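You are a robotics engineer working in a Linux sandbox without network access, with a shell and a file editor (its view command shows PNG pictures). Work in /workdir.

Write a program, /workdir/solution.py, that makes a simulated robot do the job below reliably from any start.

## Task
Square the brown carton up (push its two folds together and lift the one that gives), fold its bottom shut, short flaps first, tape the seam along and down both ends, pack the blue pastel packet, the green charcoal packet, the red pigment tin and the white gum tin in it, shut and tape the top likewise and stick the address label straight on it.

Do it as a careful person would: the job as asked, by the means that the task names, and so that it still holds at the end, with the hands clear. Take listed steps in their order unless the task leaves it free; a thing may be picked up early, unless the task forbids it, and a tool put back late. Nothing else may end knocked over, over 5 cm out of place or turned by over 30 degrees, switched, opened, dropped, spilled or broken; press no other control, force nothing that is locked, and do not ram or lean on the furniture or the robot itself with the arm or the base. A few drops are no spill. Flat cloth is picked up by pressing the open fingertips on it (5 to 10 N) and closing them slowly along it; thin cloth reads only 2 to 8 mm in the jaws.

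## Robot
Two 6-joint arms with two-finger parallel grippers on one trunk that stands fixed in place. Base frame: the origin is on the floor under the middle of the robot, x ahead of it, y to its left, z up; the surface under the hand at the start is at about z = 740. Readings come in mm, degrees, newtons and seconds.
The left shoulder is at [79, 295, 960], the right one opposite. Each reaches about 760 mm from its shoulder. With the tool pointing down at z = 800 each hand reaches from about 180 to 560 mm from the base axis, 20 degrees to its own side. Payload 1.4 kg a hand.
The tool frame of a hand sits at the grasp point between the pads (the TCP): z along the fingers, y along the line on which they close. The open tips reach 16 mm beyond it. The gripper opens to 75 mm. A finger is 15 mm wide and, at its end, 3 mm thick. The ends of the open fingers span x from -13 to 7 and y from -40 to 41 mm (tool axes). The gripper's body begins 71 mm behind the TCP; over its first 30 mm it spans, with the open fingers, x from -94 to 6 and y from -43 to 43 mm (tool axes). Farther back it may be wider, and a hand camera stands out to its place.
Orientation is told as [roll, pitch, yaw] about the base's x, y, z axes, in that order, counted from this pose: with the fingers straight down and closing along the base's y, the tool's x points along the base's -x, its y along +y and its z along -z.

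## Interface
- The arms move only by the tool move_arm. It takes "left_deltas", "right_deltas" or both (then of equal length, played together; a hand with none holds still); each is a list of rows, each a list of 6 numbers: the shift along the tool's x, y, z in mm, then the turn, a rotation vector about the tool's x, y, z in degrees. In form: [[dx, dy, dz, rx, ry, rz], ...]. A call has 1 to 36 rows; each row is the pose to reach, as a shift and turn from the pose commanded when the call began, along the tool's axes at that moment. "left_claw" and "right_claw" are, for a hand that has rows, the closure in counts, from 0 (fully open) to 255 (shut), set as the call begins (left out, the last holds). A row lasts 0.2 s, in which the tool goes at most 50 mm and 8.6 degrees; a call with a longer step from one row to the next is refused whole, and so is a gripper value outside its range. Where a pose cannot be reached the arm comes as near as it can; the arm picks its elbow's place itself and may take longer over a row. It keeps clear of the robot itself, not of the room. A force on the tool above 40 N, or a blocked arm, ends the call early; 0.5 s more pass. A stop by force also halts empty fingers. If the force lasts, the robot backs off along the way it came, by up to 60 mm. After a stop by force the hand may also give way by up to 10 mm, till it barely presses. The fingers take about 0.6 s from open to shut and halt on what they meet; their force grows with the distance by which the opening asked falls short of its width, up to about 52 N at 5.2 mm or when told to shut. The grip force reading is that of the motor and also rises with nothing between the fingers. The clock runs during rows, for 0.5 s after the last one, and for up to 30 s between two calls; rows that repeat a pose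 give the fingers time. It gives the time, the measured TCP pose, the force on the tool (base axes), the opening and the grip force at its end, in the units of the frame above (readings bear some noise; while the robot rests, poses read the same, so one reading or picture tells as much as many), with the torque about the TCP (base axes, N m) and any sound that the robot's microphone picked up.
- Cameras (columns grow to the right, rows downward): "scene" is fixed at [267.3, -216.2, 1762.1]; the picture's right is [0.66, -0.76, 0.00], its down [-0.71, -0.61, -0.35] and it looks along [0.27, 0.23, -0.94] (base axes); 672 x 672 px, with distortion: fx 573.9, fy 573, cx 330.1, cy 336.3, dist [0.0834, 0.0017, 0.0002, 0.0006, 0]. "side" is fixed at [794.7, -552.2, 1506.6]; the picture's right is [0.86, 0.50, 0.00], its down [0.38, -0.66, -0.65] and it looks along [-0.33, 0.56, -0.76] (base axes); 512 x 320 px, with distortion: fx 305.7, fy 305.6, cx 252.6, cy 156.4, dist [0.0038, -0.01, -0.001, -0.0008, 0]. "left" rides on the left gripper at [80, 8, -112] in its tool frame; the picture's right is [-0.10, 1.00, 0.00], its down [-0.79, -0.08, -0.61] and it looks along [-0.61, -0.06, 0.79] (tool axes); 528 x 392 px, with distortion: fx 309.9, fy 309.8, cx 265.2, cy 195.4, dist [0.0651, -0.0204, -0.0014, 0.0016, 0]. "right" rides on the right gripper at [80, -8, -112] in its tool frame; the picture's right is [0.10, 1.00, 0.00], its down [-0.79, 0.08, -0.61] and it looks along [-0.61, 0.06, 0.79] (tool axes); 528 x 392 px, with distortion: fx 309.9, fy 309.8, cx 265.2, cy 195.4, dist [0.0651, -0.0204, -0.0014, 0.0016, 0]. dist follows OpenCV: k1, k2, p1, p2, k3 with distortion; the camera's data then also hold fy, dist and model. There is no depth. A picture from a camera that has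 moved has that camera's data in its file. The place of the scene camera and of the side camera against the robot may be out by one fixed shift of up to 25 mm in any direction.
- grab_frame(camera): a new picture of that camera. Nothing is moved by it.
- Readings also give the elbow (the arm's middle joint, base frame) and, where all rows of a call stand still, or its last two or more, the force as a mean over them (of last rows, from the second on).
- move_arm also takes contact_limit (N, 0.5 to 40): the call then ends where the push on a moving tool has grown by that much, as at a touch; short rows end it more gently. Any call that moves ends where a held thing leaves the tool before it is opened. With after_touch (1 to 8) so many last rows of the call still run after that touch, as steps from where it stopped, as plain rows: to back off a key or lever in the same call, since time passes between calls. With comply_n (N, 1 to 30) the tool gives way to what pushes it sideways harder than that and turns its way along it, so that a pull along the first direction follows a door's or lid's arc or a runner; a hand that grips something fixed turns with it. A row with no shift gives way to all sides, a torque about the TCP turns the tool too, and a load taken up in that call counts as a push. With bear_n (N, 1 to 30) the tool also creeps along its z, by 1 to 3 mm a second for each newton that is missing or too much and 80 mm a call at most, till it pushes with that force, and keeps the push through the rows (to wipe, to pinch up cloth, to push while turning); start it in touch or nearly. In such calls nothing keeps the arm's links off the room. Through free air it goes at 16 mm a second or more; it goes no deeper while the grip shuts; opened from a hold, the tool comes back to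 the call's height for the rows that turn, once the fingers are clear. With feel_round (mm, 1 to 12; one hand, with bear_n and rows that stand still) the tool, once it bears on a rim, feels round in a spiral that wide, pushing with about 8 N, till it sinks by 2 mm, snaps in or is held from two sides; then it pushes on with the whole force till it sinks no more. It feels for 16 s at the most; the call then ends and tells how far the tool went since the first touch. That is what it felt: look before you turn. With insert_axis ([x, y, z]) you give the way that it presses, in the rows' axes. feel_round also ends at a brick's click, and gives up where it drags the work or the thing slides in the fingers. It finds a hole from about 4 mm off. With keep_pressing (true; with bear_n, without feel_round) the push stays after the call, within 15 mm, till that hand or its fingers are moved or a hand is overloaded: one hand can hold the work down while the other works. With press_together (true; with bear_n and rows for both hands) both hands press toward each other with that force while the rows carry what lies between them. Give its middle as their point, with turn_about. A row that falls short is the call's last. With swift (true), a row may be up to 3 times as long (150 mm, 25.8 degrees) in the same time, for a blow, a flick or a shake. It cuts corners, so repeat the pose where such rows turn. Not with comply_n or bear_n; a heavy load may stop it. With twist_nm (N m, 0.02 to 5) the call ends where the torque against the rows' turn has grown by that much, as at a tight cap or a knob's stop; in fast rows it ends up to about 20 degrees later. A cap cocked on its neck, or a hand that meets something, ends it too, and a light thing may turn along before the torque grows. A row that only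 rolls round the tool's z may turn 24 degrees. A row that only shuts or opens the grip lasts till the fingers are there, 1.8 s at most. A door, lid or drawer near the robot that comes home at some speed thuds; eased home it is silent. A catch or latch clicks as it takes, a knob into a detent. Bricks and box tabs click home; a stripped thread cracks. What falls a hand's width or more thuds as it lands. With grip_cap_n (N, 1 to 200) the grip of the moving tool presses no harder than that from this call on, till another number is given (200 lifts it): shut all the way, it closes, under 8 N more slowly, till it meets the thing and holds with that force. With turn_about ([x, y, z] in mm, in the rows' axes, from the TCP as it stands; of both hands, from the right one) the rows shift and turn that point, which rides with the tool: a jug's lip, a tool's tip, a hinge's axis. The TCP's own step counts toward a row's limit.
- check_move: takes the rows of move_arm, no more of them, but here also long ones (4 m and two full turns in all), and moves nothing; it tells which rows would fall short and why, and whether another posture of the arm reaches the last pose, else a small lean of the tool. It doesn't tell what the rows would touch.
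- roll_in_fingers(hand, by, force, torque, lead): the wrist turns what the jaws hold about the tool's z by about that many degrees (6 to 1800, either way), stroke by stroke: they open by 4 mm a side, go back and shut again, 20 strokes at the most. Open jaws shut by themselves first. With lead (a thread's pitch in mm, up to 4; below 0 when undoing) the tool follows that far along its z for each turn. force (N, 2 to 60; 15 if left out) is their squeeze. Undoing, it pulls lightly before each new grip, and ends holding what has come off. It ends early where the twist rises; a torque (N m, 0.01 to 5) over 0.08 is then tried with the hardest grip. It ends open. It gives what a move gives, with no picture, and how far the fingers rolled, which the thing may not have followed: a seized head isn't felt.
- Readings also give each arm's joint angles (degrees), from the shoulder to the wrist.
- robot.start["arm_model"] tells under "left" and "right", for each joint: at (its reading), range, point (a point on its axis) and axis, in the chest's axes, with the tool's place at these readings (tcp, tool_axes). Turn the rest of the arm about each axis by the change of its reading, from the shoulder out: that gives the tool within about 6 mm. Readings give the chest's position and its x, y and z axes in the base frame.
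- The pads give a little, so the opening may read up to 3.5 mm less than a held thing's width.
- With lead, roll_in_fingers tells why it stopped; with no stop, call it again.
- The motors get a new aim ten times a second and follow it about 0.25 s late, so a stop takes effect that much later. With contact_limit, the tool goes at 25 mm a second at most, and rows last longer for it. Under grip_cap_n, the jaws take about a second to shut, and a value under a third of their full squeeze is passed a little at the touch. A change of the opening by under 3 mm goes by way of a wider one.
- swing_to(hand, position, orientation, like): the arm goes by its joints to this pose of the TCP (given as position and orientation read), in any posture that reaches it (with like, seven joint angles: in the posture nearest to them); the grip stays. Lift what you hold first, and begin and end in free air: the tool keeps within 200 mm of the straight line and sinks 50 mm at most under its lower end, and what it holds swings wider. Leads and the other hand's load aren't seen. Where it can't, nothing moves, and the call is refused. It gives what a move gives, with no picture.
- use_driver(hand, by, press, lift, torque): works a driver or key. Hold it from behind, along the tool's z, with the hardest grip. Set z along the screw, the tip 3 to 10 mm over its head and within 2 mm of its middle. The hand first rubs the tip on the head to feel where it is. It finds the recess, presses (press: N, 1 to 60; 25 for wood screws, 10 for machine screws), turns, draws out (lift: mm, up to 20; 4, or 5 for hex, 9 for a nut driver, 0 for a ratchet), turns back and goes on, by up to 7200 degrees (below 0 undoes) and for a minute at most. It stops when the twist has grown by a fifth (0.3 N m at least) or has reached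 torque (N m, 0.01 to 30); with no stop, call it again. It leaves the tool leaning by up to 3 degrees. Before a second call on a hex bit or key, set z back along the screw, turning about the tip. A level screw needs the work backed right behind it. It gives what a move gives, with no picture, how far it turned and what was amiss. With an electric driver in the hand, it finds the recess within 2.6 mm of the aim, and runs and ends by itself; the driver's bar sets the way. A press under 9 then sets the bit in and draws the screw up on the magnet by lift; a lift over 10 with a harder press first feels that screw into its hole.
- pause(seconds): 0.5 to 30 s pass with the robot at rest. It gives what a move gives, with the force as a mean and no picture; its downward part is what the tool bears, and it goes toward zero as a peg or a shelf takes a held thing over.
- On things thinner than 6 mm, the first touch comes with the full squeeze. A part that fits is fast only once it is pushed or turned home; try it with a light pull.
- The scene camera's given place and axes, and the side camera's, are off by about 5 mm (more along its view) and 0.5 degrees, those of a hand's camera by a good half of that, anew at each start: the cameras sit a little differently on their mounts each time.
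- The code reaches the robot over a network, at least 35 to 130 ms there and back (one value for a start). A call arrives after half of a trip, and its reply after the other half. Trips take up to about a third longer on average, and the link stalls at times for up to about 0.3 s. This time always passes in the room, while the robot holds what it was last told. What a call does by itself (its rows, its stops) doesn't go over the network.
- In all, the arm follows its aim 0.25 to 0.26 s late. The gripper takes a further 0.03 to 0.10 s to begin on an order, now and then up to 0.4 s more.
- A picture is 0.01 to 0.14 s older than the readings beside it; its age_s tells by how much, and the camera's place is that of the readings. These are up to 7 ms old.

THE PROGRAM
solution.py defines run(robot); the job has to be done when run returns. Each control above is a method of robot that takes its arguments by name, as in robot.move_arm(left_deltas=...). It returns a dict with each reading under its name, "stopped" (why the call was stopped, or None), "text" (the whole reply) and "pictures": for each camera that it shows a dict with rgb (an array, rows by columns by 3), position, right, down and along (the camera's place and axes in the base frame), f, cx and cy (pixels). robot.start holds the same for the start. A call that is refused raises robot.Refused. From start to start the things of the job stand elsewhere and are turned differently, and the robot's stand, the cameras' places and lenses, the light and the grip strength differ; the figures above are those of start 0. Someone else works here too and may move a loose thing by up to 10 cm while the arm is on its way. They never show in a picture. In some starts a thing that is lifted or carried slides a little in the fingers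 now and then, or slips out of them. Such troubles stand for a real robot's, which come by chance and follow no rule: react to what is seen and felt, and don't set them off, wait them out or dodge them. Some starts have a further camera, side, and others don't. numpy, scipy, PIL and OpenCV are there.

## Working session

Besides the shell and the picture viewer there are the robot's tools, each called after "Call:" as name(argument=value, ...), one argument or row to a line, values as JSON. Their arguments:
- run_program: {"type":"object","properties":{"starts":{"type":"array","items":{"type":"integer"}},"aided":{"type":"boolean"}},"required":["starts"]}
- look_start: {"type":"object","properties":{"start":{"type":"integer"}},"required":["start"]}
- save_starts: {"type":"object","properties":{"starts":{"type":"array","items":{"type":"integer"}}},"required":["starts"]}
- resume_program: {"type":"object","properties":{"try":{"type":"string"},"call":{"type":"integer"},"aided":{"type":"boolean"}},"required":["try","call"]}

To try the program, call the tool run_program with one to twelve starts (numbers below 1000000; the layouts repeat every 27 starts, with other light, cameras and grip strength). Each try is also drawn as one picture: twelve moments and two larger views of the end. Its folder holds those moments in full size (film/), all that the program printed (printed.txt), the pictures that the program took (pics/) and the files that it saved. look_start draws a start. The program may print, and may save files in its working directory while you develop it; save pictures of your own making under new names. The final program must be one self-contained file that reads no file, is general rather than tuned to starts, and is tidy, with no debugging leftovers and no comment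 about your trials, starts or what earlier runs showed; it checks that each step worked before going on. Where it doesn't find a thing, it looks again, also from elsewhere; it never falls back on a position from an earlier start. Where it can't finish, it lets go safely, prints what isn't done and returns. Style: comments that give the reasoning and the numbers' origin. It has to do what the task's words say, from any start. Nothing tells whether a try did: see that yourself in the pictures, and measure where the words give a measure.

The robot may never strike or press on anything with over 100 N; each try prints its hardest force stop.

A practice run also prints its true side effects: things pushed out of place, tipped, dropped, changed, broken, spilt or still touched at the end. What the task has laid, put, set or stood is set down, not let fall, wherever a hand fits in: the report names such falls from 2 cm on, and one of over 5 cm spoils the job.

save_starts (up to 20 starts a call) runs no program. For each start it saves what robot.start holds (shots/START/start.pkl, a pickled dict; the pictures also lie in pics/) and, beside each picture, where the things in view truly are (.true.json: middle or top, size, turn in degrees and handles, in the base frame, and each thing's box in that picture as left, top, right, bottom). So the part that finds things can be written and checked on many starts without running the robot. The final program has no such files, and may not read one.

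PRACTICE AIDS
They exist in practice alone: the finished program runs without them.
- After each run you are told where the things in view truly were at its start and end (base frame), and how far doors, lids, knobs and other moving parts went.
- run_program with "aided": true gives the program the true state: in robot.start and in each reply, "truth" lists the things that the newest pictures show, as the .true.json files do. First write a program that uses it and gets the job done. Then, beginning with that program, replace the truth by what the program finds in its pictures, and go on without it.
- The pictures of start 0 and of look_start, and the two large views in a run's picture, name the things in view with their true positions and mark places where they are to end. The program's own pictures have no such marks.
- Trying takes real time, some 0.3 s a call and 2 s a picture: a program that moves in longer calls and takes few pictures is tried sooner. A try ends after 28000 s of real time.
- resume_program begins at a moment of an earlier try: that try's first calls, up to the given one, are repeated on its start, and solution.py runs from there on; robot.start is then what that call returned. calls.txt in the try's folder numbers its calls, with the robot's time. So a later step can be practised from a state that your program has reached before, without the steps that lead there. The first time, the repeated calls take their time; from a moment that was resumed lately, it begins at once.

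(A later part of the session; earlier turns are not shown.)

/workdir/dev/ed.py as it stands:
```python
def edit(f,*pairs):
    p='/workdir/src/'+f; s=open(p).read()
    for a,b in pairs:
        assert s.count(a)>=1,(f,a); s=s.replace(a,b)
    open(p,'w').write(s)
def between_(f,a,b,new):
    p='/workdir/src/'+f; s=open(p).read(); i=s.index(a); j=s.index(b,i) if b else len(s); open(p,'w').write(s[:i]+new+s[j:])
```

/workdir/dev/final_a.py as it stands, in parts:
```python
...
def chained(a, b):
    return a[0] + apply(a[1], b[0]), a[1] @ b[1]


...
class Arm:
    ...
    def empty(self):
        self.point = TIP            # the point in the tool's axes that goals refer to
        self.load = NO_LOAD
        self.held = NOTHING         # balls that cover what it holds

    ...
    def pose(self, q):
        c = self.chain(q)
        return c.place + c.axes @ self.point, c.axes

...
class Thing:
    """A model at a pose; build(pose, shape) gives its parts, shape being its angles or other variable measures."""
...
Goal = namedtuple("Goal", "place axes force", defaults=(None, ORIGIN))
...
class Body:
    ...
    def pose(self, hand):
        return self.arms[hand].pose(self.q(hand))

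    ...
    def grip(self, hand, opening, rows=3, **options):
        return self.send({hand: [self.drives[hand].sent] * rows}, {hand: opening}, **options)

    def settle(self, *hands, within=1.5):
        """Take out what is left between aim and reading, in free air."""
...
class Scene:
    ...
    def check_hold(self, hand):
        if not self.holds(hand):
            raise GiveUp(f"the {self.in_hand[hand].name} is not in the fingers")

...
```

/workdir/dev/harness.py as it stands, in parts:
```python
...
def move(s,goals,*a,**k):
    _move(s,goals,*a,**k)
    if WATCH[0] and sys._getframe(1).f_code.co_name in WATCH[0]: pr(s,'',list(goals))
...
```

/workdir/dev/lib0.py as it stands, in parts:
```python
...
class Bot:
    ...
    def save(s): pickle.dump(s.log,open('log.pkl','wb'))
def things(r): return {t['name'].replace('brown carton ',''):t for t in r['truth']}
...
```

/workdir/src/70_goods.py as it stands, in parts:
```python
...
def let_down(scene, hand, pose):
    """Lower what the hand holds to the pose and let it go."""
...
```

View /workdir/runs/090_start1006/film.png

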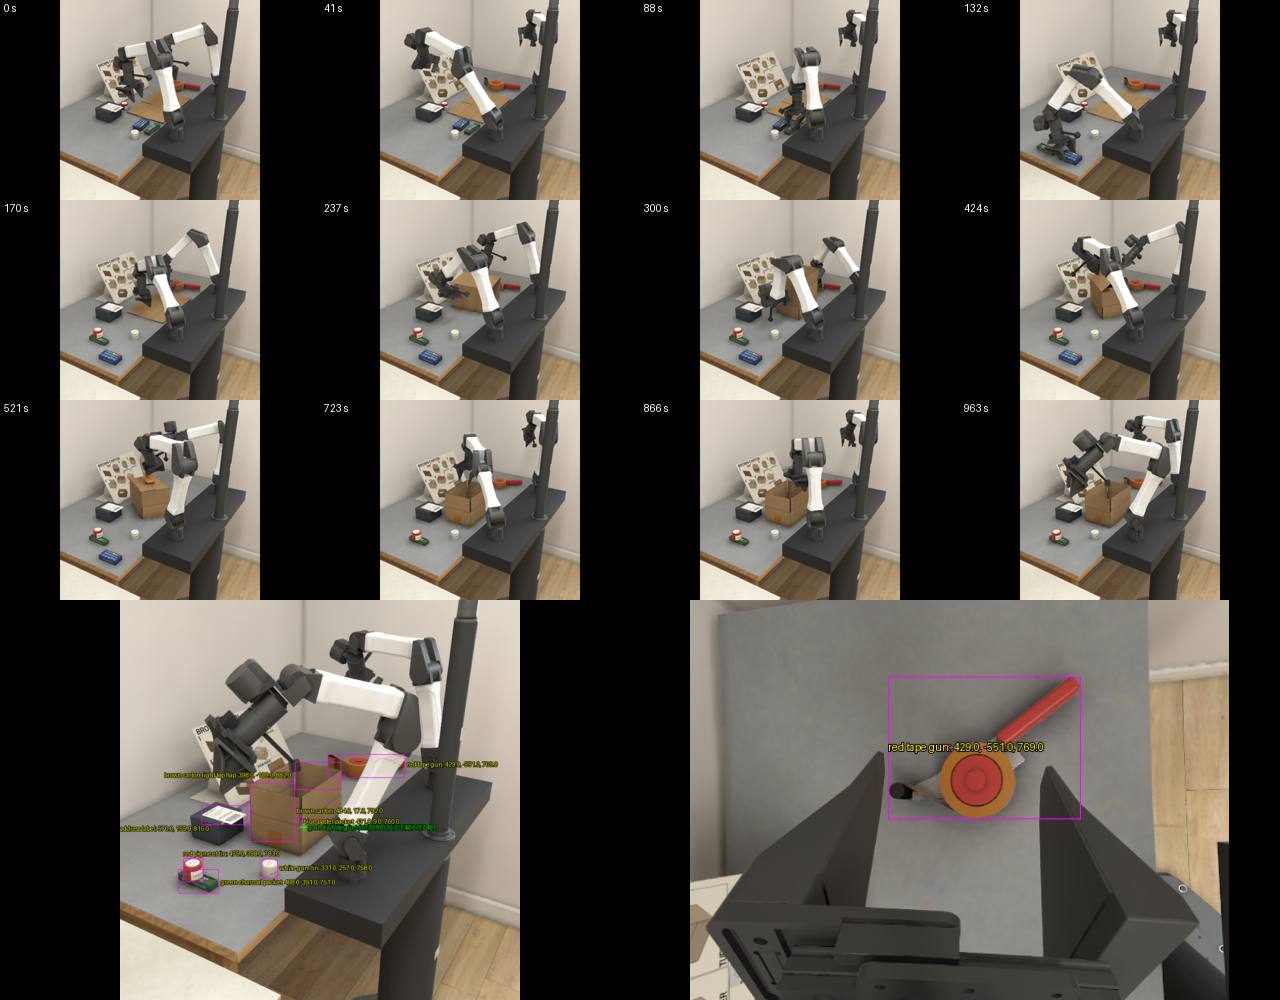

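```bash
cd /workdir; ls runs/090_start1006 runs/090_start1006/film; ls runs/090_start1006/pics | wc -l; head -5 runs/090_start1006/calls.txt; cat src/70_goods.py
```

```text
runs/090_start1006:
calls.txt
film
film.png
pics
printed.txt
solution.py

runs/090_start1006/film:
00_0s.png
01_41s.png
02_88s.png
03_132s.png
04_170s.png
05_237s.png
06_300s.png
07_424s.png
08_521s.png
09_723s.png
10_866s.png
11_963s.png
214
1 3.0 s move_arm
2 7.3 s move_arm
3 7.4 s grab_frame
4 9.1 s move_arm
5 9.2 s grab_frame


# ---------------------------------------------------------------- sliding things over the table

# Of cardboard or tin on the table, as the hands feel it.
TABLE_FRICTION = 0.4


def drag_ways(scene, name, tips, target):
    """For each hand, the places and orientations of its fingertips as they slide a thing to the target pose."""
    thing, ways = scene.things[name], {}
    poses = list(zip(*poses_between(thing.pose, target, 3)))
    for hand, tip in tips.items():
        places = [carried(pose, tip)[0] for pose in poses]
        rooms = [scene.parts(name) + thing.build(pose, thing.shape) for pose in poses]
        if len(tips) == 2:
            for room, place, pose in zip(rooms, places, poses):
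                far = carried(pose, tips[other(hand)])[0]
                room.append(fence((place + far) / 2, far - place))
        ways[hand] = list(zip(places, steer(scene.body.arms[hand], places, map(Room, rooms), [cone(-Z, 70)] * 3)))
    return ways


def drag(scene, name, tips, target, press):
    """Slide a thing to the target pose by shut fingertips that press on it at tips (its own axes)."""
    body, ways = scene.body, drag_ways(scene, name, tips, target)
    above = {hand: Goal(way[0][0] + 45 * Z, way[0][1]) for hand, way in ways.items()}
    body.travel({**dict.fromkeys(HANDS, ASIDE), **above}, scene.room(), dict.fromkeys(tips, 75))
    before = scene.things[name].pose
    if not scene.confirm(name, *tips):
        raise GiveUp(f"the {name} was no longer in its place")
    shift = scene.things[name].place - before[0]
    body.move({hand: Goal(way[0][0] + shift + 15 * Z) for hand, way in ways.items()}, dict.fromkeys(tips, 0), rows=5)
    body.settle(*tips)
    body.move({hand: [Goal(way[0][0] + shift + 3 * Z), Goal(way[0][0] + shift, None, -press * Z)]
               for hand, way in ways.items()}, rows=3)
    pushes = {hand: TABLE_FRICTION * (press + 0.7) * unit(way[-1][0] - way[0][0] + 1e-6) - press * Z
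              for hand, way in ways.items()}
    body.move({hand: [Goal(way[0][0] + shift, None, pushes[hand]), *[Goal(*key, pushes[hand]) for key in way[1:]],
                      Goal(*way[-1], -press * Z)] for hand, way in ways.items()}, step=8, rows=3)
    # The lean of the soft arms is taken back before they lift, or they would flick the thing on.
    ends = {hand: body.pose(hand)[0] for hand in tips}
    body.move({hand: [Goal(ends[hand], None, -press * Z), Goal(ends[hand] + 4 * Z), Goal(ends[hand] + 50 * Z)]
               for hand in tips}, rows=2)
    moved = np.mean([ends[hand] - way[-1][0] for hand, way in ways.items()], 0) * vec(1, 1, 0)
    scene.things[name] = Thing(scene.things[name].build, (target[0] + moved, target[1]), scene.things[name].shape)
    for hand in tips:
        body.grip(hand, 75)
    scene.confirm(name, *tips)


# ---------------------------------------------------------------- handling the goods

# Firm enough for things of about 1 N, and a good deal less than the jaws' full squeeze on a cardboard packet.
GOODS_GRIP = 22


def extent(name):
    """Length, width and height of one of the goods."""
    return 2 * resting(GOODS[name]).parts()[0].shape.half


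def foot(name):
    """Points round the foot of one of the goods, in its own axes."""
    ring = rz(np.arange(0, 360, 22.5))[:, :, 0]
    return (ring if "tin" in name else ring / np.abs(ring).max(1)[:, None]) * extent(name) / 2


def grasps(name):
    """Poses of the fingertips on one of the goods (own axes), and the hand's lean in each."""
    yaw, lean = grid(np.arange(0, 360, 5 if "tin" in name else 180), np.arange(-60, 61, 3))
    axes, (c, s), height = rz(yaw) @ about(1, lean) @ DOWN, cs(np.abs(lean)), extent(name)[2]
    # The ends of the pads are to lie on the sides, over the middle, with the tips 5 mm clear of the table.
    # At a great lean the camera comes down to the table, and the grasp has to be higher.
    level = np.max([0 * s + height - 26, 5 + 7 * s, np.minimum(82 * s - 136 * c + 38, height - 6)], 0)
    return (9 * axes[:, :, 2] * vec(1, 1, 0) + np.outer(level, Z), axes), np.abs(lean)


def jaws_for(name):
    return min(75, extent(name)[1] + 24)


def grasp_merits(scene, hand, name, pose=None):
    poses, lean = grasps(name)
    places, axes = chained(pose or scene.things[name].pose, poses)
    scores = [ease(scene.body.arms[hand], places + up * Z, axes, scene.room(name), jaws_for(name)) for up in (0, 55)]
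    # The jaws are to close level, also on a tin that lies on its side.
    return np.min(scores, 0) - (lean / 45) ** 2 - (axes[:, 2, 1] / 0.1) ** 2


def check_room(scene, hand, name, goal):
    """Another of the goods may have been moved or knocked to where a finger is to come down."""
    arm, view = scene.body.arms[hand], scene.picture(hand)
    neighbours = [near for near in GOODS if near in scene.things and near != name]
    for near in neighbours:
        found = scene.search(near, [view])
        # At the rim of one picture, a place is good to no more than 12 mm.
        if found and found.share > 0.62 and norm(found.place - scene.things[near].place) > 12:
            scene.things[near] = found
    room = Room([part for near in neighbours for part in scene.things[near].parts()])
    if room.gaps(*arm.balls(arm.joints(*goal)[0])).min() < -1:
        raise GiveUp(f"there is no room for the fingers beside the {name}")


def take(scene, hand, name, suits=0):
    """Pick one of the goods up with the best grasp that suits what follows.  Gives the grasp."""
    body, poses = scene.body, grasps(name)[0]
    k = best_of(grasp_merits(scene, hand, name) + suits, f"take the {name}")
    grasp = poses[0][k], poses[1][k]
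    place, axes = chained(scene.things[name].pose, grasp)
    body.travel({other(hand): ASIDE, hand: Goal(place + 55 * Z, axes)}, scene.room(), {hand: jaws_for(name)})
    place, axes = scene.hover(name, hand, grasp, 55)
    check_room(scene, hand, name, (place, axes))
    body.move({hand: Goal(place + 38 * Z, axes)}, rows=2)
    body.settle(hand)
    scene.in_hand[hand] = Held(name, scene.things.pop(name), grasp, extent(name)[1])
    for height in (16, 0):
        body.move({hand: Goal(place + height * Z)}, step=9)
        if body.pose(hand)[0][2] > place[2] + height + 12:
            raise GiveUp(f"the fingers met something on their way down to the {name}")
    body.grip(hand, 0, rows=5, grip_cap_n=GOODS_GRIP)
    outline = np.vstack([foot(name), foot(name) + extent(name)[2] * Z])
    body.arms[hand].held = np.c_[carried(inverse(grasp), outline) + TIP, np.ones(len(outline))]
    body.move({hand: Goal(place + 16 * Z)}, step=8)
    scene.check_hold(hand)
    return grasp


def let_down(scene, hand, pose):
    """Lower what the hand holds to the pose and let it go."""
    body, held = scene.body, scene.in_hand[hand]
    place, axes = chained(pose, held.grasp)
    body.move({hand: Goal(place + 12 * Z, axes)}, step=15)
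    body.settle(hand)
    body.move({hand: Goal(place - Z, axes, -Z)}, step=5)
    scene.check_hold(hand)
    body.grip(hand, held.width + 12)
    body.arms[hand].empty()
    scene.things[scene.in_hand.pop(hand).name] = Thing(held.thing.build, pose)


def set_down(scene, hand, pose):
    let_down(scene, hand, pose)
    scene.body.move({hand: Goal(scene.body.aim(hand).place + 45 * Z)}, step=12)


def finger_room(name):
    """Points round one of the goods and, as a packet can only be grasped across, round the open fingers (own axes)."""
    return foot(name) * vec(1, 1 if "tin" in name else (jaws_for(name) + 8) / extent(name)[1], 1)


def parking_merit(scene, name, pose):
    """Above 0 where one of the goods is out of the carton's way and the left hand can take it from straight above."""
    points, others = carried(pose, foot(name)), [good for good in GOODS if good in scene.things and good != name]
    from_things = np.minimum(
        free_plan([corners_of(part) for part in scene.parts(name, "carton")])(carried(pose, finger_room(name))),
        free_plan([carried(scene.things[good].pose, finger_room(good)) for good in others])(points)).min(-1)
    from_zones = free_plan(carton_zones(scene), scene.edges)(points).min(-1)
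    reach = norm((pose[0] - shoulder("left"))[..., :2])
    # The upright hand has to get down beside the open carton.  That can wait till the first goods are out of the way.
    hand = carried(pose, foot(name) * (52 / extent(name)[0] * 2 if "tin" in name else vec(210, 96, 0) / extent(name)))
    beside = free_plan([carried(scene.packing_spot, FOOTPRINT)])(hand).min(-1).clip(min=0 if scene.turned_over else 21)
    return np.min([(from_things - 16) / 20, (from_zones - 18) / 20, (beside - 20) / 20,
                   (470 - reach) / 30, (reach - 250) / 30], 0)


def shift_good(scene, hand, name):
    """Carry one of the goods to a parking place or, with the right hand, to where the left one can take over."""
    body, arm = scene.body, scene.body.arms[hand]
    grasp = take(scene, hand, name)
    poses = on_table(*grid(np.arange(220, 640, 10.0), np.arange(-50, 520, 10.0), np.arange(0, 360, 15.0)))
    if hand == "left":
        # Filling the table closely from its left edge leaves the most room for the others.
        spare = parking_merit(scene, name, poses).clip(max=np.interp(scene.edges[0], (320, 355), (1, 0.3)))
        liking = carried(poses, finger_room(name))[..., 1].min(1) / 100
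    else:
        gap = free_plan([corners_of(part) for part in scene.parts(name)], scene.edges)
        spare = (gap(carried(poses, foot(name))).min(-1) - 10) / 20
        liking = -norm((poses[0] - shoulder("left"))[:, :2]).clip(min=470) / 60
    places, axes = chained(poses, grasp)
    q, margin = arm.joints(places, axes)
    merit = np.where((spare > 0) & (margin > 2), 2 * spare.clip(max=1) + liking, -np.inf)
    merit -= np.abs(q - body.q(hand)).max(1) / 150
    best = np.argsort(-merit)[:1500]
    held, arm.held = arm.held, NOTHING
    room, jaws = scene.room(name), jaws_for(name)
    scores = merit[best] + np.min([ease(arm, places[best] + up * Z, axes[best], room, jaws) for up in (0, 45)], 0)
    if hand == "left":
        # For packing, it is going to be taken from straight above.
        own, lean = grasps(name)
        scores += np.max([ease(arm, *chained((poses[0][best], poses[1][best]), (own[0][k], own[1][k])), room, jaws)
                          for k in np.flatnonzero(lean == 0)[::6 if "tin" in name else 1]], 0)
    arm.held = held
    k = best[best_of(scores, f"put the {name} aside")]
    body.carry_low(hand, Goal(places[k], axes[k]), scene.room(name))
    set_down(scene, hand, (poses[0][k], poses[1][k]))


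def draw_near(scene, name, rim, top, press, graspable):
    """Slide a thing, pressed at its top, by the shortest clear line to a pose in which it is graspable for a hand."""
    thing = scene.things[name]
    gap = free_plan([corners_of(part) for part in scene.parts(name)], scene.edges)
    now = gap(carried(thing.pose, rim)).min()
    for length, hand, bend in zip(*grid(np.arange(30, 240, 20), HANDS, [0, 25, -25, 50, -50, 80, -80])):
        way = rz(heading(shoulder(hand) - thing.place) + bend)[:, 0]
        target, short = (thing.place + length * way, thing.axes), (thing.place + (length - 15) * way, thing.axes)
        if (gap(carried(poses_between(thing.pose, target, 12), rim)).min() > min(now - 3, 12)
                and graspable(hand, target) and graspable(hand, short)):
            # Pressed well behind its middle, a tin is further from tipping forward.
            tips = {hand: (top - 10 * way @ thing.axes)[None]}
            try:
                drag_ways(scene, name, tips, target)
            except GiveUp:
                continue
            return drag(scene, name, tips, target, press)
    raise GiveUp(f"the {name} is out of reach")


def parked(scene, name):
    thing = scene.things[name]
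    return (upright(thing) and parking_merit(scene, name, thing.pose) > -0.25
            and np.isfinite(grasp_merits(scene, "left", name)[grasps(name)[1] < 10]).any())


def park(scene, name):
    """See that one of the goods lies ready for packing, out of the carton's way."""
    for _ in range(6):
        if parked(scene, name):
            return
        # If it cannot be grasped, a neighbour may be in the way.
        apart = {good: norm(scene.things[good].place - scene.things[name].place)
                 for good in GOODS if good in scene.things}
        for good in sorted(apart, key=apart.get):
            # What the right hand takes has to be picked up once more, so the left one may strain a little further.
            merits = [grasp_merits(scene, hand, good).max() - 1.0 * (hand == "right") for hand in HANDS]
            if np.isfinite(merits).any() and apart[good] < 110 and not parked(scene, good):
                shift_good(scene, HANDS[np.argmax(merits)], good)
                break
        else:
            draw_near(scene, name, foot(name), extent(name)[2] * Z, 4.5,
                      lambda hand, pose: grasp_merits(scene, hand, name, pose).max() > -2.5)
    raise GiveUp(f"the {name} could not be put aside")
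```

```bash
cd /workdir; python - <<'EOF'
from PIL import Image
import glob,os
d='runs/090_start1006/'
ims=[Image.open(d+'film/'+f) for f in ('02_88s.png','03_132s.png','04_170s.png')]
print(ims[0].size)
W=sum(i.size[0] for i in ims); m=Image.new('RGB',(W,ims[0].size[1])); x=0
for i in ims: m.paste(i,(x,0)); x+=i.size[0]
m.save('v/a.png')
print(sorted(os.listdir(d+'pics'))[:90])
EOF
awk '$2>55&&$2<175' runs/090_start1006/calls.txt | tr '\n' ';'; cat runs/090_start1006/pics/$(ls runs/090_start1006/pics | grep json | sed -n 25p)
```

```text
(640, 400)
['000_left.json', '000_left.png', '000_right.json', '000_right.png', '000_scene.json', '000_scene.png', '000_side.json', '000_side.png', '004_right.json', '004_right.png', '006_right.json', '006_right.png', '008_right.json', '008_right.png', '011_right.json', '011_right.png', '014_right.json', '014_right.png', '016_right.json', '016_right.png', '018_right.json', '018_right.png', '021_right.json', '021_right.png', '025_left.json', '025_left.png', '028_left.json', '028_left.png', '030_left.json', '030_left.png', '032_left.json', '032_left.png', '036_left.json', '036_left.png', '038_left.json', '038_left.png', '041_left.json', '041_left.png', '043_left.json', '043_left.png', '046_left.json', '046_left.png', '047_left.json', '047_left.png', '069_left.json', '069_left.png', '070_left.json', '070_left.png', '092_left.json', '092_left.png', '093_left.json', '093_left.png', '115_left.json', '115_left.png', '116_right.json', '116_right.png', '127_left.json', '127_left.png', '128_right.json', '128_right.png', '130_left.json', '130_left.png', '131_right.json', '131_right.png', '143_left.json', '143_left.png', '144_right.json', '144_right.png', '146_left.json', '146_left.png', '147_right.json', '147_right.png', '163_left.json', '163_left.png',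 '165_right.json', '165_right.png', '174_left.json', '174_left.png', '177_right.json', '177_right.png', '186_left.json', '186_left.png', '188_right.json', '188_right.png', '199_left.json', '199_left.png', '201_right.json', '201_right.png', '223_left.json', '223_left.png']
28 55.9 s move_arm;29 56.0 s grab_frame;30 58.3 s move_arm;31 58.3 s grab_frame;32 60.1 s move_arm;33 60.2 s grab_frame;34 62.7 s move_arm;35 62.8 s grab_frame;36 82.7 s move_arm;37 82.7 s grab_frame;38 82.9 s grab_frame;39 84.0 s move_arm;40 85.0 s move_arm;41 86.0 s move_arm;42 87.0 s move_arm;43 88.2 s move_arm;44 89.2 s move_arm;45 91.9 s move_arm;46 93.1 s move_arm;47 97.8 s move_arm;48 99.2 s move_arm;49 100.2 s move_arm;50 101.2 s move_arm;51 102.2 s move_arm;52 103.4 s move_arm;53 104.8 s move_arm;54 106.4 s move_arm;55 109.8 s move_arm;56 109.9 s grab_frame;57 110.0 s grab_frame;58 111.1 s move_arm;59 112.1 s move_arm;60 113.1 s move_arm;61 114.1 s move_arm;62 115.3 s move_arm;63 116.3 s move_arm;64 119.1 s move_arm;65 120.3 s move_arm;66 124.5 s move_arm;67 125.9 s move_arm;68 127.0 s move_arm;69 128.0 s move_arm;70 129.0 s move_arm;71 130.2 s move_arm;72 131.6 s move_arm;73 133.0 s move_arm;74 138.9 s move_arm;75 139.0 s grab_frame;76 139.1 s grab_frame;77 140.2 s move_arm;78 141.2 s move_arm;79 142.5 s move_arm;80 143.7 s move_arm;81 144.9 s move_arm;82 145.9 s move_arm;83 148.7 s move_arm;84 150.1 s move_arm;85 151.8 s move_arm;86 156.2 s move_arm;87 157.4 s move_arm;88 158.4 s move_arm;89 159.4 s move_arm;90 160.4 s move_arm;91 161.6 s move_arm;92 163.0 s move_arm;93 164.4 s move_arm;94 170.5 s move_arm;95 170.5 s grab_frame;96 170.7 s grab_frame;97 172.4 s move_arm;98 173.4 s move_arm;99 174.6 s move_arm;{"position": [473.7, 79.7, 884.7], "right": [0.6574, 0.7496, 0.0779], "down": [0.2306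, -0.2985, 0.9262], "along": [0.7174, -0.5909, -0.3691], "f": 309.9, "cx": 265.2, "cy": 195.4, "fy": 309.8, "dist": [0.0651, -0.0204, -0.0014, 0.0016, 0], "model": "radial", "age_s": 0.013}
```

View /workdir/v/a.png

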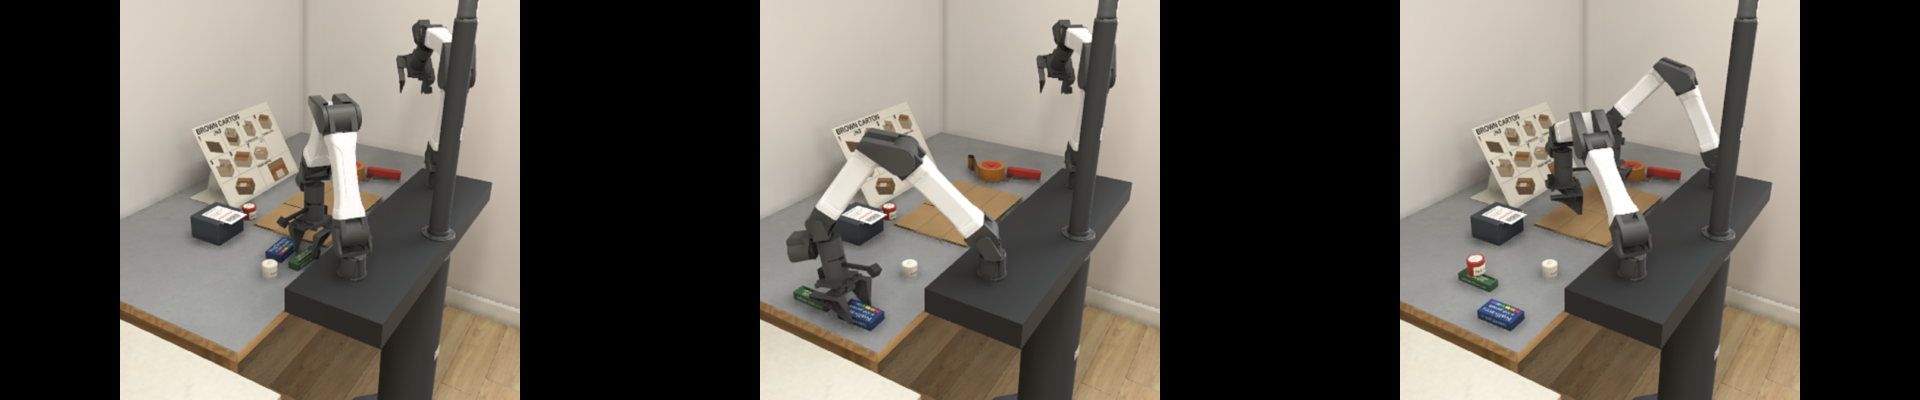

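```bash
cd /workdir; sed -n '120,390p' src/50_motion.py; cat src/90_packing.py
```

```text
class Drive:
    """What one arm has been told, and the allowance for its soft, sticking joints."""

    def __init__(self, arm, q):
        self.arm = arm
        self.aim = q                    # the joint readings that are wanted
        self.sent = q                   # the joint angles that are commanded
        self.force = ORIGIN             # the wanted push on the work
        self.sense = np.zeros(6)        # the way in which each joint moved last
        self.trim = np.zeros(6)
        self.sure = True                # whether the robot is known to count from the same command
        # Learnt for each joint: the error of FRICTION as a share of it, and a fixed offset.
        self.learnt = np.zeros((6, 2))
        self.doubt = np.tile(np.diag([0.2, 0.3]) ** 2, (6, 1, 1))

    def allowances(self, q, force):
        """The lead that holds posture and force, and the further lead that overcomes friction."""
        c = nominal_chain(self.arm.hand, q)
        bare, loaded = gravity_torques(c, NO_LOAD), gravity_torques(c, self.arm.load)
        push = torques(c, c.place + c.axes @ self.arm.point, force)
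        lead = (push + bare - loaded) / STIFFNESS - SINKING * bare + self.learnt[:, 1] + self.trim
        return lead, (FRICTION + FRICTION_RISE * np.abs(loaded - push)) * (1 + self.learnt[:, 0])

    def commands(self, qs, forces):
        lead, friction = self.allowances(qs, forces)
        senses = []
        for step in np.diff(np.vstack([self.aim, qs]), axis=0):
            self.sense = np.where(np.abs(step) > 0.02, np.sign(step), self.sense)
            senses.append(self.sense)
        self.aim, self.force = qs[-1], forces[-1]
        return (qs + lead + friction * senses).clip(RANGE[:, 0] + 0.3, RANGE[:, 1] - 0.3)

    def learn(self, q, moved):
        """One Kalman step for each joint that has come to rest after a clear move through free air."""
        row = np.c_[self.sense * self.allowances(q, ORIGIN)[1], np.ones(6)] * moved[:, None]
        self.doubt = self.doubt + np.diag([0.02, 0.04]) ** 2
        gain = apply(self.doubt, row)
        gain /= ((gain * row).sum(1) + 0.25 ** 2)[:, None]
        self.learnt += gain * (self.aim - q).clip(-3, 3)[:, None]
        self.doubt = self.doubt - gain[:, :, None] * (row[:, None, :] @ self.doubt)

    def felt(self, q):
        """The push on the work, from how far the joints lag behind their commands."""
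        c = nominal_chain(self.arm.hand, q)
        lead, friction = self.allowances(q, ORIGIN)
        J = np.cross(c.hinges, c.place + c.axes @ self.arm.point - c.points) / 1000 / STIFFNESS[:, None]
        return np.linalg.lstsq(J / friction[:, None], (self.sent - q - lead) / friction, rcond=None)[0]


class Body:
    """The two arms, moved by goals for their true tool poses."""

    def __init__(self, robot):
        self.robot, self.reply = robot, robot.start
        self.arms = {hand: Arm(hand) for hand in HANDS}
        self.drives = {hand: Drive(self.arms[hand], self.q(hand)) for hand in HANDS}
        self.heard = []

    def q(self, hand):
        return np.array(self.reply[hand + "_joint angles"], float)[JOINTS]

    def pose(self, hand):
        return self.arms[hand].pose(self.q(hand))

    def aim(self, hand):
        return Goal(*self.arms[hand].pose(self.drives[hand].aim), self.drives[hand].force)

    def felt(self, hand):
        return self.drives[hand].felt(self.q(hand))

    def opening(self, hand):
        return self.reply[hand + "_opening"]

    def note(self, reply):
        self.reply = reply
        self.heard += re.findall("rip|snap", str(reply.get("heard", "")))

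    def wait(self, seconds):
        self.note(self.robot.pause(seconds=seconds))

    def send(self, commands, openings=None, **options):
        """Play rows of commanded joint angles.  False if the robot ended the move early."""
        ways = {hand: np.vstack([self.drives[hand].sent, qs]) for hand, qs in commands.items()}
        splits = 1
        for hand, way in ways.items():
            c = nominal_chain(hand, way)
            steps = pose_step((c.place[:-1], c.axes[:-1]), (c.place[1:], c.axes[1:]))
            lengths = np.maximum(norm(steps[:, :3]) / ROW_SHIFT, norm(steps[:, 3:]) / ROW_TURN)
            splits = np.maximum(splits, np.ceil(lengths))
        ways = {hand: np.vstack([between(a, b, int(n)) for a, b, n in zip(way, way[1:], splits)])
                for hand, way in ways.items()}
        for hand, opening in (openings or {}).items():
            self.arms[hand].opening = max(opening, 0)
            options[hand + "_claw"] = int(round(255 * (1 - np.clip(opening, 0, 75) / 75)))
        for first in range(0, int(splits.sum()), MOST_ROWS):
            for hand, way in ways.items():
                rows, drive = way[first:first + MOST_ROWS], self.drives[hand]
                deltas = pose_step(nominal_chain(hand, drive.sent), nominal_chain(hand, rows))
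                options[hand + "_deltas"] = deltas.tolist()
                drive.sent = rows[-1]
            self.note(self.robot.move_arm(**options))
            if self.reply["stopped"] or any("out of reach" in key for key in self.reply):
                # From here on the robot counts from about where the hands are.
                for hand, drive in self.drives.items():
                    drive.sure = False
                    if hand in ways or self.reply["stopped"]:
                        drive.aim = drive.sent = self.q(hand)
                        drive.force, drive.trim = ORIGIN, np.zeros(6)
                return False
        return True

    def agree(self, hand):
        """Rows count from the last command, which a stop leaves in doubt.  A swing is given outright and ends that."""
        drive = self.drives[hand]
        place, axes = nominal_chain(hand, drive.sent)[:2]
        angles = Rotation.from_matrix(axes @ DOWN).as_euler("xyz", degrees=True)
        with suppress(self.robot.Refused):
            self.note(self.robot.swing_to(hand=hand, position=place.tolist(), orientation=angles.tolist(),
                                          like=np.insert(drive.sent, 2, 0).tolist()))
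            drive.sure = not self.reply["stopped"]

    def allowed(self, hand, goals):
        """Whether the robot would take a hand through the goals, with the other arm standing as it does."""
        drive = copy(self.drives[hand])
        places, axes, forces = map(np.array, zip(*goals))
        commands = drive.commands(self.arms[hand].joints(places, axes)[0], forces)
        rows = pose_step(nominal_chain(hand, drive.sent), nominal_chain(hand, commands))
        return "other arm" not in self.robot.check_move(**{hand + "_deltas": rows.tolist()})["text"]

    def play(self, ways, openings=None, **options):
        """Follow, for each hand, rows of (wanted joint readings, wanted push); the shorter way waits at its end."""
        n = max(len(qs) for qs, _ in ways.values())
        padded = {hand: [np.pad(rows, ((0, n - len(rows)), (0, 0)), "edge") for rows in way]
                  for hand, way in ways.items()}
        return self.send({hand: self.drives[hand].commands(*way) for hand, way in padded.items()}, openings, **options)

    def move(self, goals, openings=None, step=25, rows=1, rest=0, **options):
        """Straight lines through each hand's goals, all hands keeping in step.

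        A line takes at least so many rows, none longer than step; rest adds rows that stand still.
        """
        goals = {hand: [way] if isinstance(way, Goal) else list(way) for hand, way in goals.items()}
        last = {hand: self.aim(hand) for hand in goals}
        lines = {hand: [] for hand in goals}
        for stage in zip(*goals.values()):
            stage = {hand: goal._replace(axes=last[hand].axes) if goal.axes is None else goal
                     for hand, goal in zip(goals, stage)}
            steps = {hand: pose_step(last[hand], goal) for hand, goal in stage.items()}
            n = int(np.ceil(max(rows, *(max(norm(s[:3]) / step, norm(s[3:]) / 7) for s in steps.values()))))
            for hand, goal in stage.items():
                lines[hand].append((*stepped(last[hand], between(np.zeros(6), steps[hand], n)),
                                    between(last[hand].force, goal.force, n)))
            last = stage
        ways = {}
        for hand, line in lines.items():
            places, axes, forces = (np.concatenate(column + (column[-1][-1:],) * rest) for column in zip(*line))
            qs, margins = self.arms[hand].joints(places, axes)
            if margins.min() < -8:
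                raise GiveUp(f"the {hand} hand cannot reach {places[margins.argmin()].round()}")
            ways[hand] = qs.clip(RANGE[:, 0], RANGE[:, 1]), forces
        if not self.play(ways, openings, **options) and self.reply["stopped"]:
            raise GiveUp("a move was stopped: " + self.reply["stopped"])

    def grip(self, hand, opening, rows=3, **options):
        return self.send({hand: [self.drives[hand].sent] * rows}, {hand: opening}, **options)

    def settle(self, *hands, within=1.5):
        """Take out what is left between aim and reading, in free air."""
        for _ in range(3):
            commands = {}
            for hand in hands:
                drive = self.drives[hand]
                miss = drive.aim - self.q(hand)
                if norm(self.aim(hand).place - self.pose(hand)[0]) > within or np.abs(miss).max() > 1:
                    far = np.abs(miss) * SWEEP > 0.8
                    drive.trim = drive.trim + far * miss * np.where(np.sign(miss) == drive.sense, 0.9, 0.3)
                    drive.sense = np.where(far, np.sign(miss), drive.sense)
                    commands[hand] = drive.commands(np.tile(drive.aim, (2, 1)), np.tile(drive.force, (2, 1)))
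            if not commands:
                return
            self.send(commands)

    def gap_function(self, hand, room, beside):
        """How near postures of one arm come to the room and to the other arm at the posture beside."""
        others = self.arms[other(hand)].balls(beside)

        def gap(qs):
            balls = self.arms[hand].balls(qs)
            # The robot keeps its arms 25 to 50 mm apart, so that distance counts for less.
            return np.minimum(room.gaps(*balls).min(-1), 0.4 * (ball_gap(balls, others) - 12))
        return gap

    def paced(self, hand, way):
        """Rows along a chain of postures, slower at its corners so that they are not cut."""
        rows = []
        for a, b in zip([self.drives[hand].aim, *way], way):
            fine = nominal_chain(hand, np.vstack([a, between(a, b, 8)]))
            steps = pose_step((fine.place[:-1], fine.axes[:-1]), (fine.place[1:], fine.axes[1:]))
            n = int(8 * max(norm(steps[:, :3]).max() / 43, norm(steps[:, 3:]).max() / 7.6)) + 1
            rows.append(a + np.outer(np.r_[np.arange(0.5, n), n] / n, b - a))
        return np.vstack(rows)

    def travel(self, targets, room, openings=None, margin=20):
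        """Take the hands through free air to postures or goals, together where that is safe."""
        targets = {hand: self.arms[hand].joints(*target[:2])[0] if isinstance(target, Goal) else target
                   for hand, target in targets.items()}
        targets = {hand: q.clip(RANGE[:, 0] + 0.5, RANGE[:, 1] - 0.5) for hand, q in targets.items()
                   if hand in (openings or {}) or np.abs(q - self.drives[hand].aim).max() > 0.1}
        for hand in targets:
            if not self.drives[hand].sure:
                self.agree(hand)
        if not targets:
            return
        for hand, opening in (openings or {}).items():
            if opening < self.arms[hand].opening - 30:
                self.grip(hand, opening, rows=1)
            self.arms[hand].opening = max(opening, self.arms[hand].opening)
        for order in (list(targets), list(targets)[::-1])[:len(targets)]:
            now, ways = {hand: self.drives[hand].aim for hand in HANDS}, {}
            for hand in order:
                gap = self.gap_function(hand, room, now[other(hand)])
                way = gap(targets[hand]) > -4 and find_way(now[hand], targets[hand], gap, margin)
                if not way:
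                    break
                ways[hand], now[hand] = self.paced(hand, way), targets[hand]
            else:
                break
        else:
            raise GiveUp("no free way for the " + " and ".join(targets) + " hand")
        if len(ways) == 2:
            # The second hand sets off as early as it can without meeting the first.
            first, second = order
            for delay in (*range(0, len(ways[first]), 3), len(ways[first])):
                late = np.vstack([np.tile(self.drives[second].aim, (delay, 1)), ways[second]])
                n = max(len(late), len(ways[first]))
                both = [self.arms[hand].balls(np.pad(qs, ((0, n - len(qs)), (0, 0)), "edge"))
                        for hand, qs in ((first, ways[first]), (second, late))]
                gaps = ball_gap(*both)
                if gaps.min() > min(65, gaps[0] - 3, gaps[-1] - 3):
                    break
            ways[second] = late
        for hand in ways:
            self.drives[hand].trim = np.zeros(6)
        if self.play({hand: (qs, np.zeros((len(qs), 3))) for hand, qs in ways.items()}, openings):
            for hand, qs in ways.items():
                self.drives[hand].learn(self.q(hand), np.abs(qs[-1] - qs[max(0, len(qs) - 6)]) > 1.5)
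        elif self.reply["stopped"]:
            # An arm that strains to lift a load the last bit of the way is taken to be blocked.
            if max(np.abs(self.q(hand) - q).max() for hand, q in targets.items()) > 5:
                raise GiveUp("a move through free air was stopped")
        elif margin > 25:
            raise GiveUp("the robot refuses the way")
        else:
            self.travel(targets, room, openings, margin + 20)

    def carry_low(self, hand, goal, room):
        """Take what the hand holds to above the goal, no higher than needed, so that a slip would do no harm."""
        here, gap = self.aim(hand), self.gap_function(hand, room, self.drives[other(hand)].aim)
        for rise in (16, 35, 60, 100):
            level = max(goal.place[2] + rise, here.place[2])
            start, end = (Goal(vec(*pose.place[:2], level), pose.axes) for pose in (here, goal))
            q, margin = self.arms[hand].joints(*poses_between(start, end, 30))
            if margin.min() > 0 and gap(q).min() > min(8, gap(q[[0, -1]]).min() - 1):
                return self.move({hand: [start, end]}, step=25)
        self.move({hand: Goal(here.place + 40 * Z)})
        self.travel({hand: Goal(goal.place + 55 * Z, goal.axes)}, room)


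# ---------------------------------------------------------------- packing

def turn_over(scene):
    """Stand the carton on its taped bottom at the packing spot, in two quarter turns."""
    while scene.things["carton"].axes[2, 2] > -0.5:
        slide_to(scene, scene.packing_spot, 40)
        carry_carton(scene, quarter_turn(scene.things["carton"], scene.packing_spot), 10)
        # Should it have toppled on, it lies on its next face, about that face's width further ahead.
        turned = scene.things["carton"]
        ahead = turned.place + 140 * scene.packing_spot[1][:, 1], scene.packing_spot[1]
        scene.carton_doubts.append(Thing(turned.build, quarter_turn(turned, ahead)[-1], turned.shape))
        see_carton(scene, 10, 0, 0)
    carton = scene.things["carton"]
    spot = on_table(*carton.place[:2], heading(carton.axes[:, 0]))
    scene.things["carton"] = standing(spot, 180 - carton.shape[CORNER], (90, 90), (0, 0))
    scene.turned_over = True


# How far across the carton each of the goods goes, and on what.  The gripper is 86 mm wide and 200 mm long, so it
# only gets down near the middle; the ends have to stay empty anyway, for the short flaps to be creased.
PACKING = {"blue packet": (33, None), "green packet": (-31, None),
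           "red tin": (33, "blue packet"), "white tin": (-31, "green packet")}


def packed_pose(scene, name, grasp):
    """The pose of one of the goods in the carton, as the upright hand puts it there."""
    across, under = PACKING[name]
    place = vec(4, across, BOARD - HEIGHT / 2)
    if under:
        place[1:] = np.clip(scene.packed[under][1], across - 5, across + 5), place[2] + extent(under)[2]
    axes = DOWN @ grasp[1].T
    return chained(scene.things["carton"].pose, (place - (foot(name) @ axes.T)[:, 2].min() * Z, axes))


def way_in(arm, place, axes):
    """Goals from over the flaps down to a pose in the carton.  High up, the hand has to lean in order to reach."""
    top, way = TABLE + HEIGHT + FLAP + 55, []
    leans = turn(np.cross(place - shoulder(arm.hand), Z), np.arange(0, 36, 1.5)) @ axes
    for level in np.linspace(top, place[2] + 45, 4):
        margins = arm.joints(vec(*place[:2], level), leans)[1]
        way.append(Goal(vec(*place[:2], level), leans[np.argmax(np.minimum(margins, 3))]))
    return way


def pack(scene, name):
    """Put one of the goods down in the open carton."""
    body, arm, lean = scene.body, scene.body.arms["left"], grasps(name)[1]
    if name in scene.packed:
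        return
    slide_to(scene, scene.packing_spot, 25 if scene.packed else 15)
    park(scene, name)
    grasp = take(scene, "left", name, np.where(lean < 10, -(lean / 5) ** 2, -np.inf))
    body.move({"left": Goal(body.aim("left").place + 35 * Z)})
    body.travel({"left": way_in(arm, *chained(packed_pose(scene, name, grasp), grasp))[0]}, scene.room())
    scene.check_hold("left")
    see_carton(scene, 4, 0, 3, ("left",), from_here=True)
    pose = packed_pose(scene, name, grasp)
    way = way_in(arm, *chained(pose, grasp))
    body.travel({"left": way[0]}, scene.room())
    body.move({"left": way[1]}, step=15)
    body.settle("left")
    body.move({"left": way[2:]}, step=15)
    held = scene.in_hand["left"]
    let_down(scene, "left", pose)
    # It counts as lost until it has been seen in its place.
    thing, scene.lost["left"] = scene.things.pop(name), (held, pose[0])
    body.move({"left": way[-1]}, step=12)
    body.move({"left": way[-2::-1]}, step=20)
    found = scene.eyes.fit(thing, [scene.picture("left")], np.r_[5, 5, 4, 0, 0, 4 * ("packet" in name)], least=0.25)
    if not found.share:
        raise GiveUp(f"the {name} does not show in the carton")
    scene.packed[name] = carried(inverse(scene.things["carton"].pose), found.place)[0]
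    del scene.lost["left"]
```

```bash
cd /workdir; cat > dev/e1.py <<'EOF'
exec(open('/workdir/dev/ed.py').read())
between_('70_goods.py','def let_down(','def finger_room','''def let_down(scene, hand, pose):
    """Lower what the hand holds to the pose.  False if it came down on something: none of the goods is under 22 mm."""
    body = scene.body
    place, axes = chained(pose, scene.in_hand[hand].grasp)
    body.move({hand: Goal(place + 12 * Z, axes)}, step=15)
    body.settle(hand)
    body.move({hand: Goal(place - Z, axes, -Z)}, step=5)
    scene.check_hold(hand)
    return body.pose(hand)[0][2] < place[2] + 11


def let_go(scene, hand, pose, rise):
    body, held = scene.body, scene.in_hand[hand]
    body.grip(hand, held.width + 12)
    body.arms[hand].empty()
    scene.things[scene.in_hand.pop(hand).name] = Thing(held.thing.build, pose)
    body.move({hand: rise}, step=12)


''')
EOF
grep -n "let_down\|set_down" src/*.py dev/flow.py dev/harness.py; cat dev/flow.py | head -60; cat mk.sh
```

```text
src/70_goods.py:129:def let_down(scene, hand, pose):
src/70_goods.py:142:def set_down(scene, hand, pose):
src/70_goods.py:143:    let_down(scene, hand, pose)
src/70_goods.py:196:    set_down(scene, hand, (poses[0][k], poses[1][k]))
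src/90_packing.py:66:    let_down(scene, "left", pose)
src/95_run.py:39:            set_down(scene, hand, held.thing.pose)
for n in('spread_long_flaps','draw_near','shift_good','drag','press_open','crease','carry_carton','ready_gun','take_gun','put_gun','recover','find_carton','take_label','tape_seam'): traced(n)
WATCH[0]=('roll',)
_ag=Body.agree
def agree(s,h):
    a=s.q(h); _ag(s,h); log('agree',h,s.drives[h].sure,s.q(h)-a,s.q(h)-s.drives[h].aim)
Body.agree=agree
_al=Body.allowed
def allowed(s,h,g):
    r=_al(s,h,g); log('allowed',r,s.q('left').round()); return r
Body.allowed=allowed
def lt():
    t=TRUTH.get('address label'); c,R,_=ctruth()
    if not t or c is None: return None
    U=rz(heading(R[:,0])); return 'label',I((t['centre']-c)@U),'yaw',round(wrap(t['yaw']-heading(R[:,0]),180)),'tilt',t['tilt'],t['foot_top_z'],round(NOW[0]-t['t'])
def stages(scene,upto=99):
    for k,(name,f,*d) in enumerate(JOB[:upto]):
        if k>=getattr(scene,'done',0):
            attempt(scene,f,*d); scene.done=k+1; checkpoint(scene,'%02d'%k); pr(scene.body,name,[])
    log(lt())
_ts=tape_shows
def tape_shows(s,h):
    r=_ts(s,h); log('tape_shows',h,r); return r

def t56(s):
    g=s.things.pop('gun'); s.things['carton'].shape[TOP]=(55,100,55,100); s.step_aside(*HANDS); see_carton(s)
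    s.hunt('gun',[],[('right',patch(700,-430,250,250))]*3); stages(s,16)
def t61(s):
    t=folded(s.things['carton'],LONG,-10); t=Thing(t.build,(vec(390,-139,876),t.axes),t.shape); s.things['carton']=t
    s.carton_doubts=[folded(t,SHORT,pair) for pair in product(np.arange(100,0,-47),repeat=2)]
    recover(s); s.retrying=True; fold_short_flaps(s); pr(s.body,'end',[])
#!/bin/bash
# mk.sh 'main body' [RUN:stage...]
b="$1"; shift; (cat dev/flow.py; printf 'def main(scene):\n    s=scene; %s\n' "$b") > dev/x.py; python build.py dev/x.py "$@"
```

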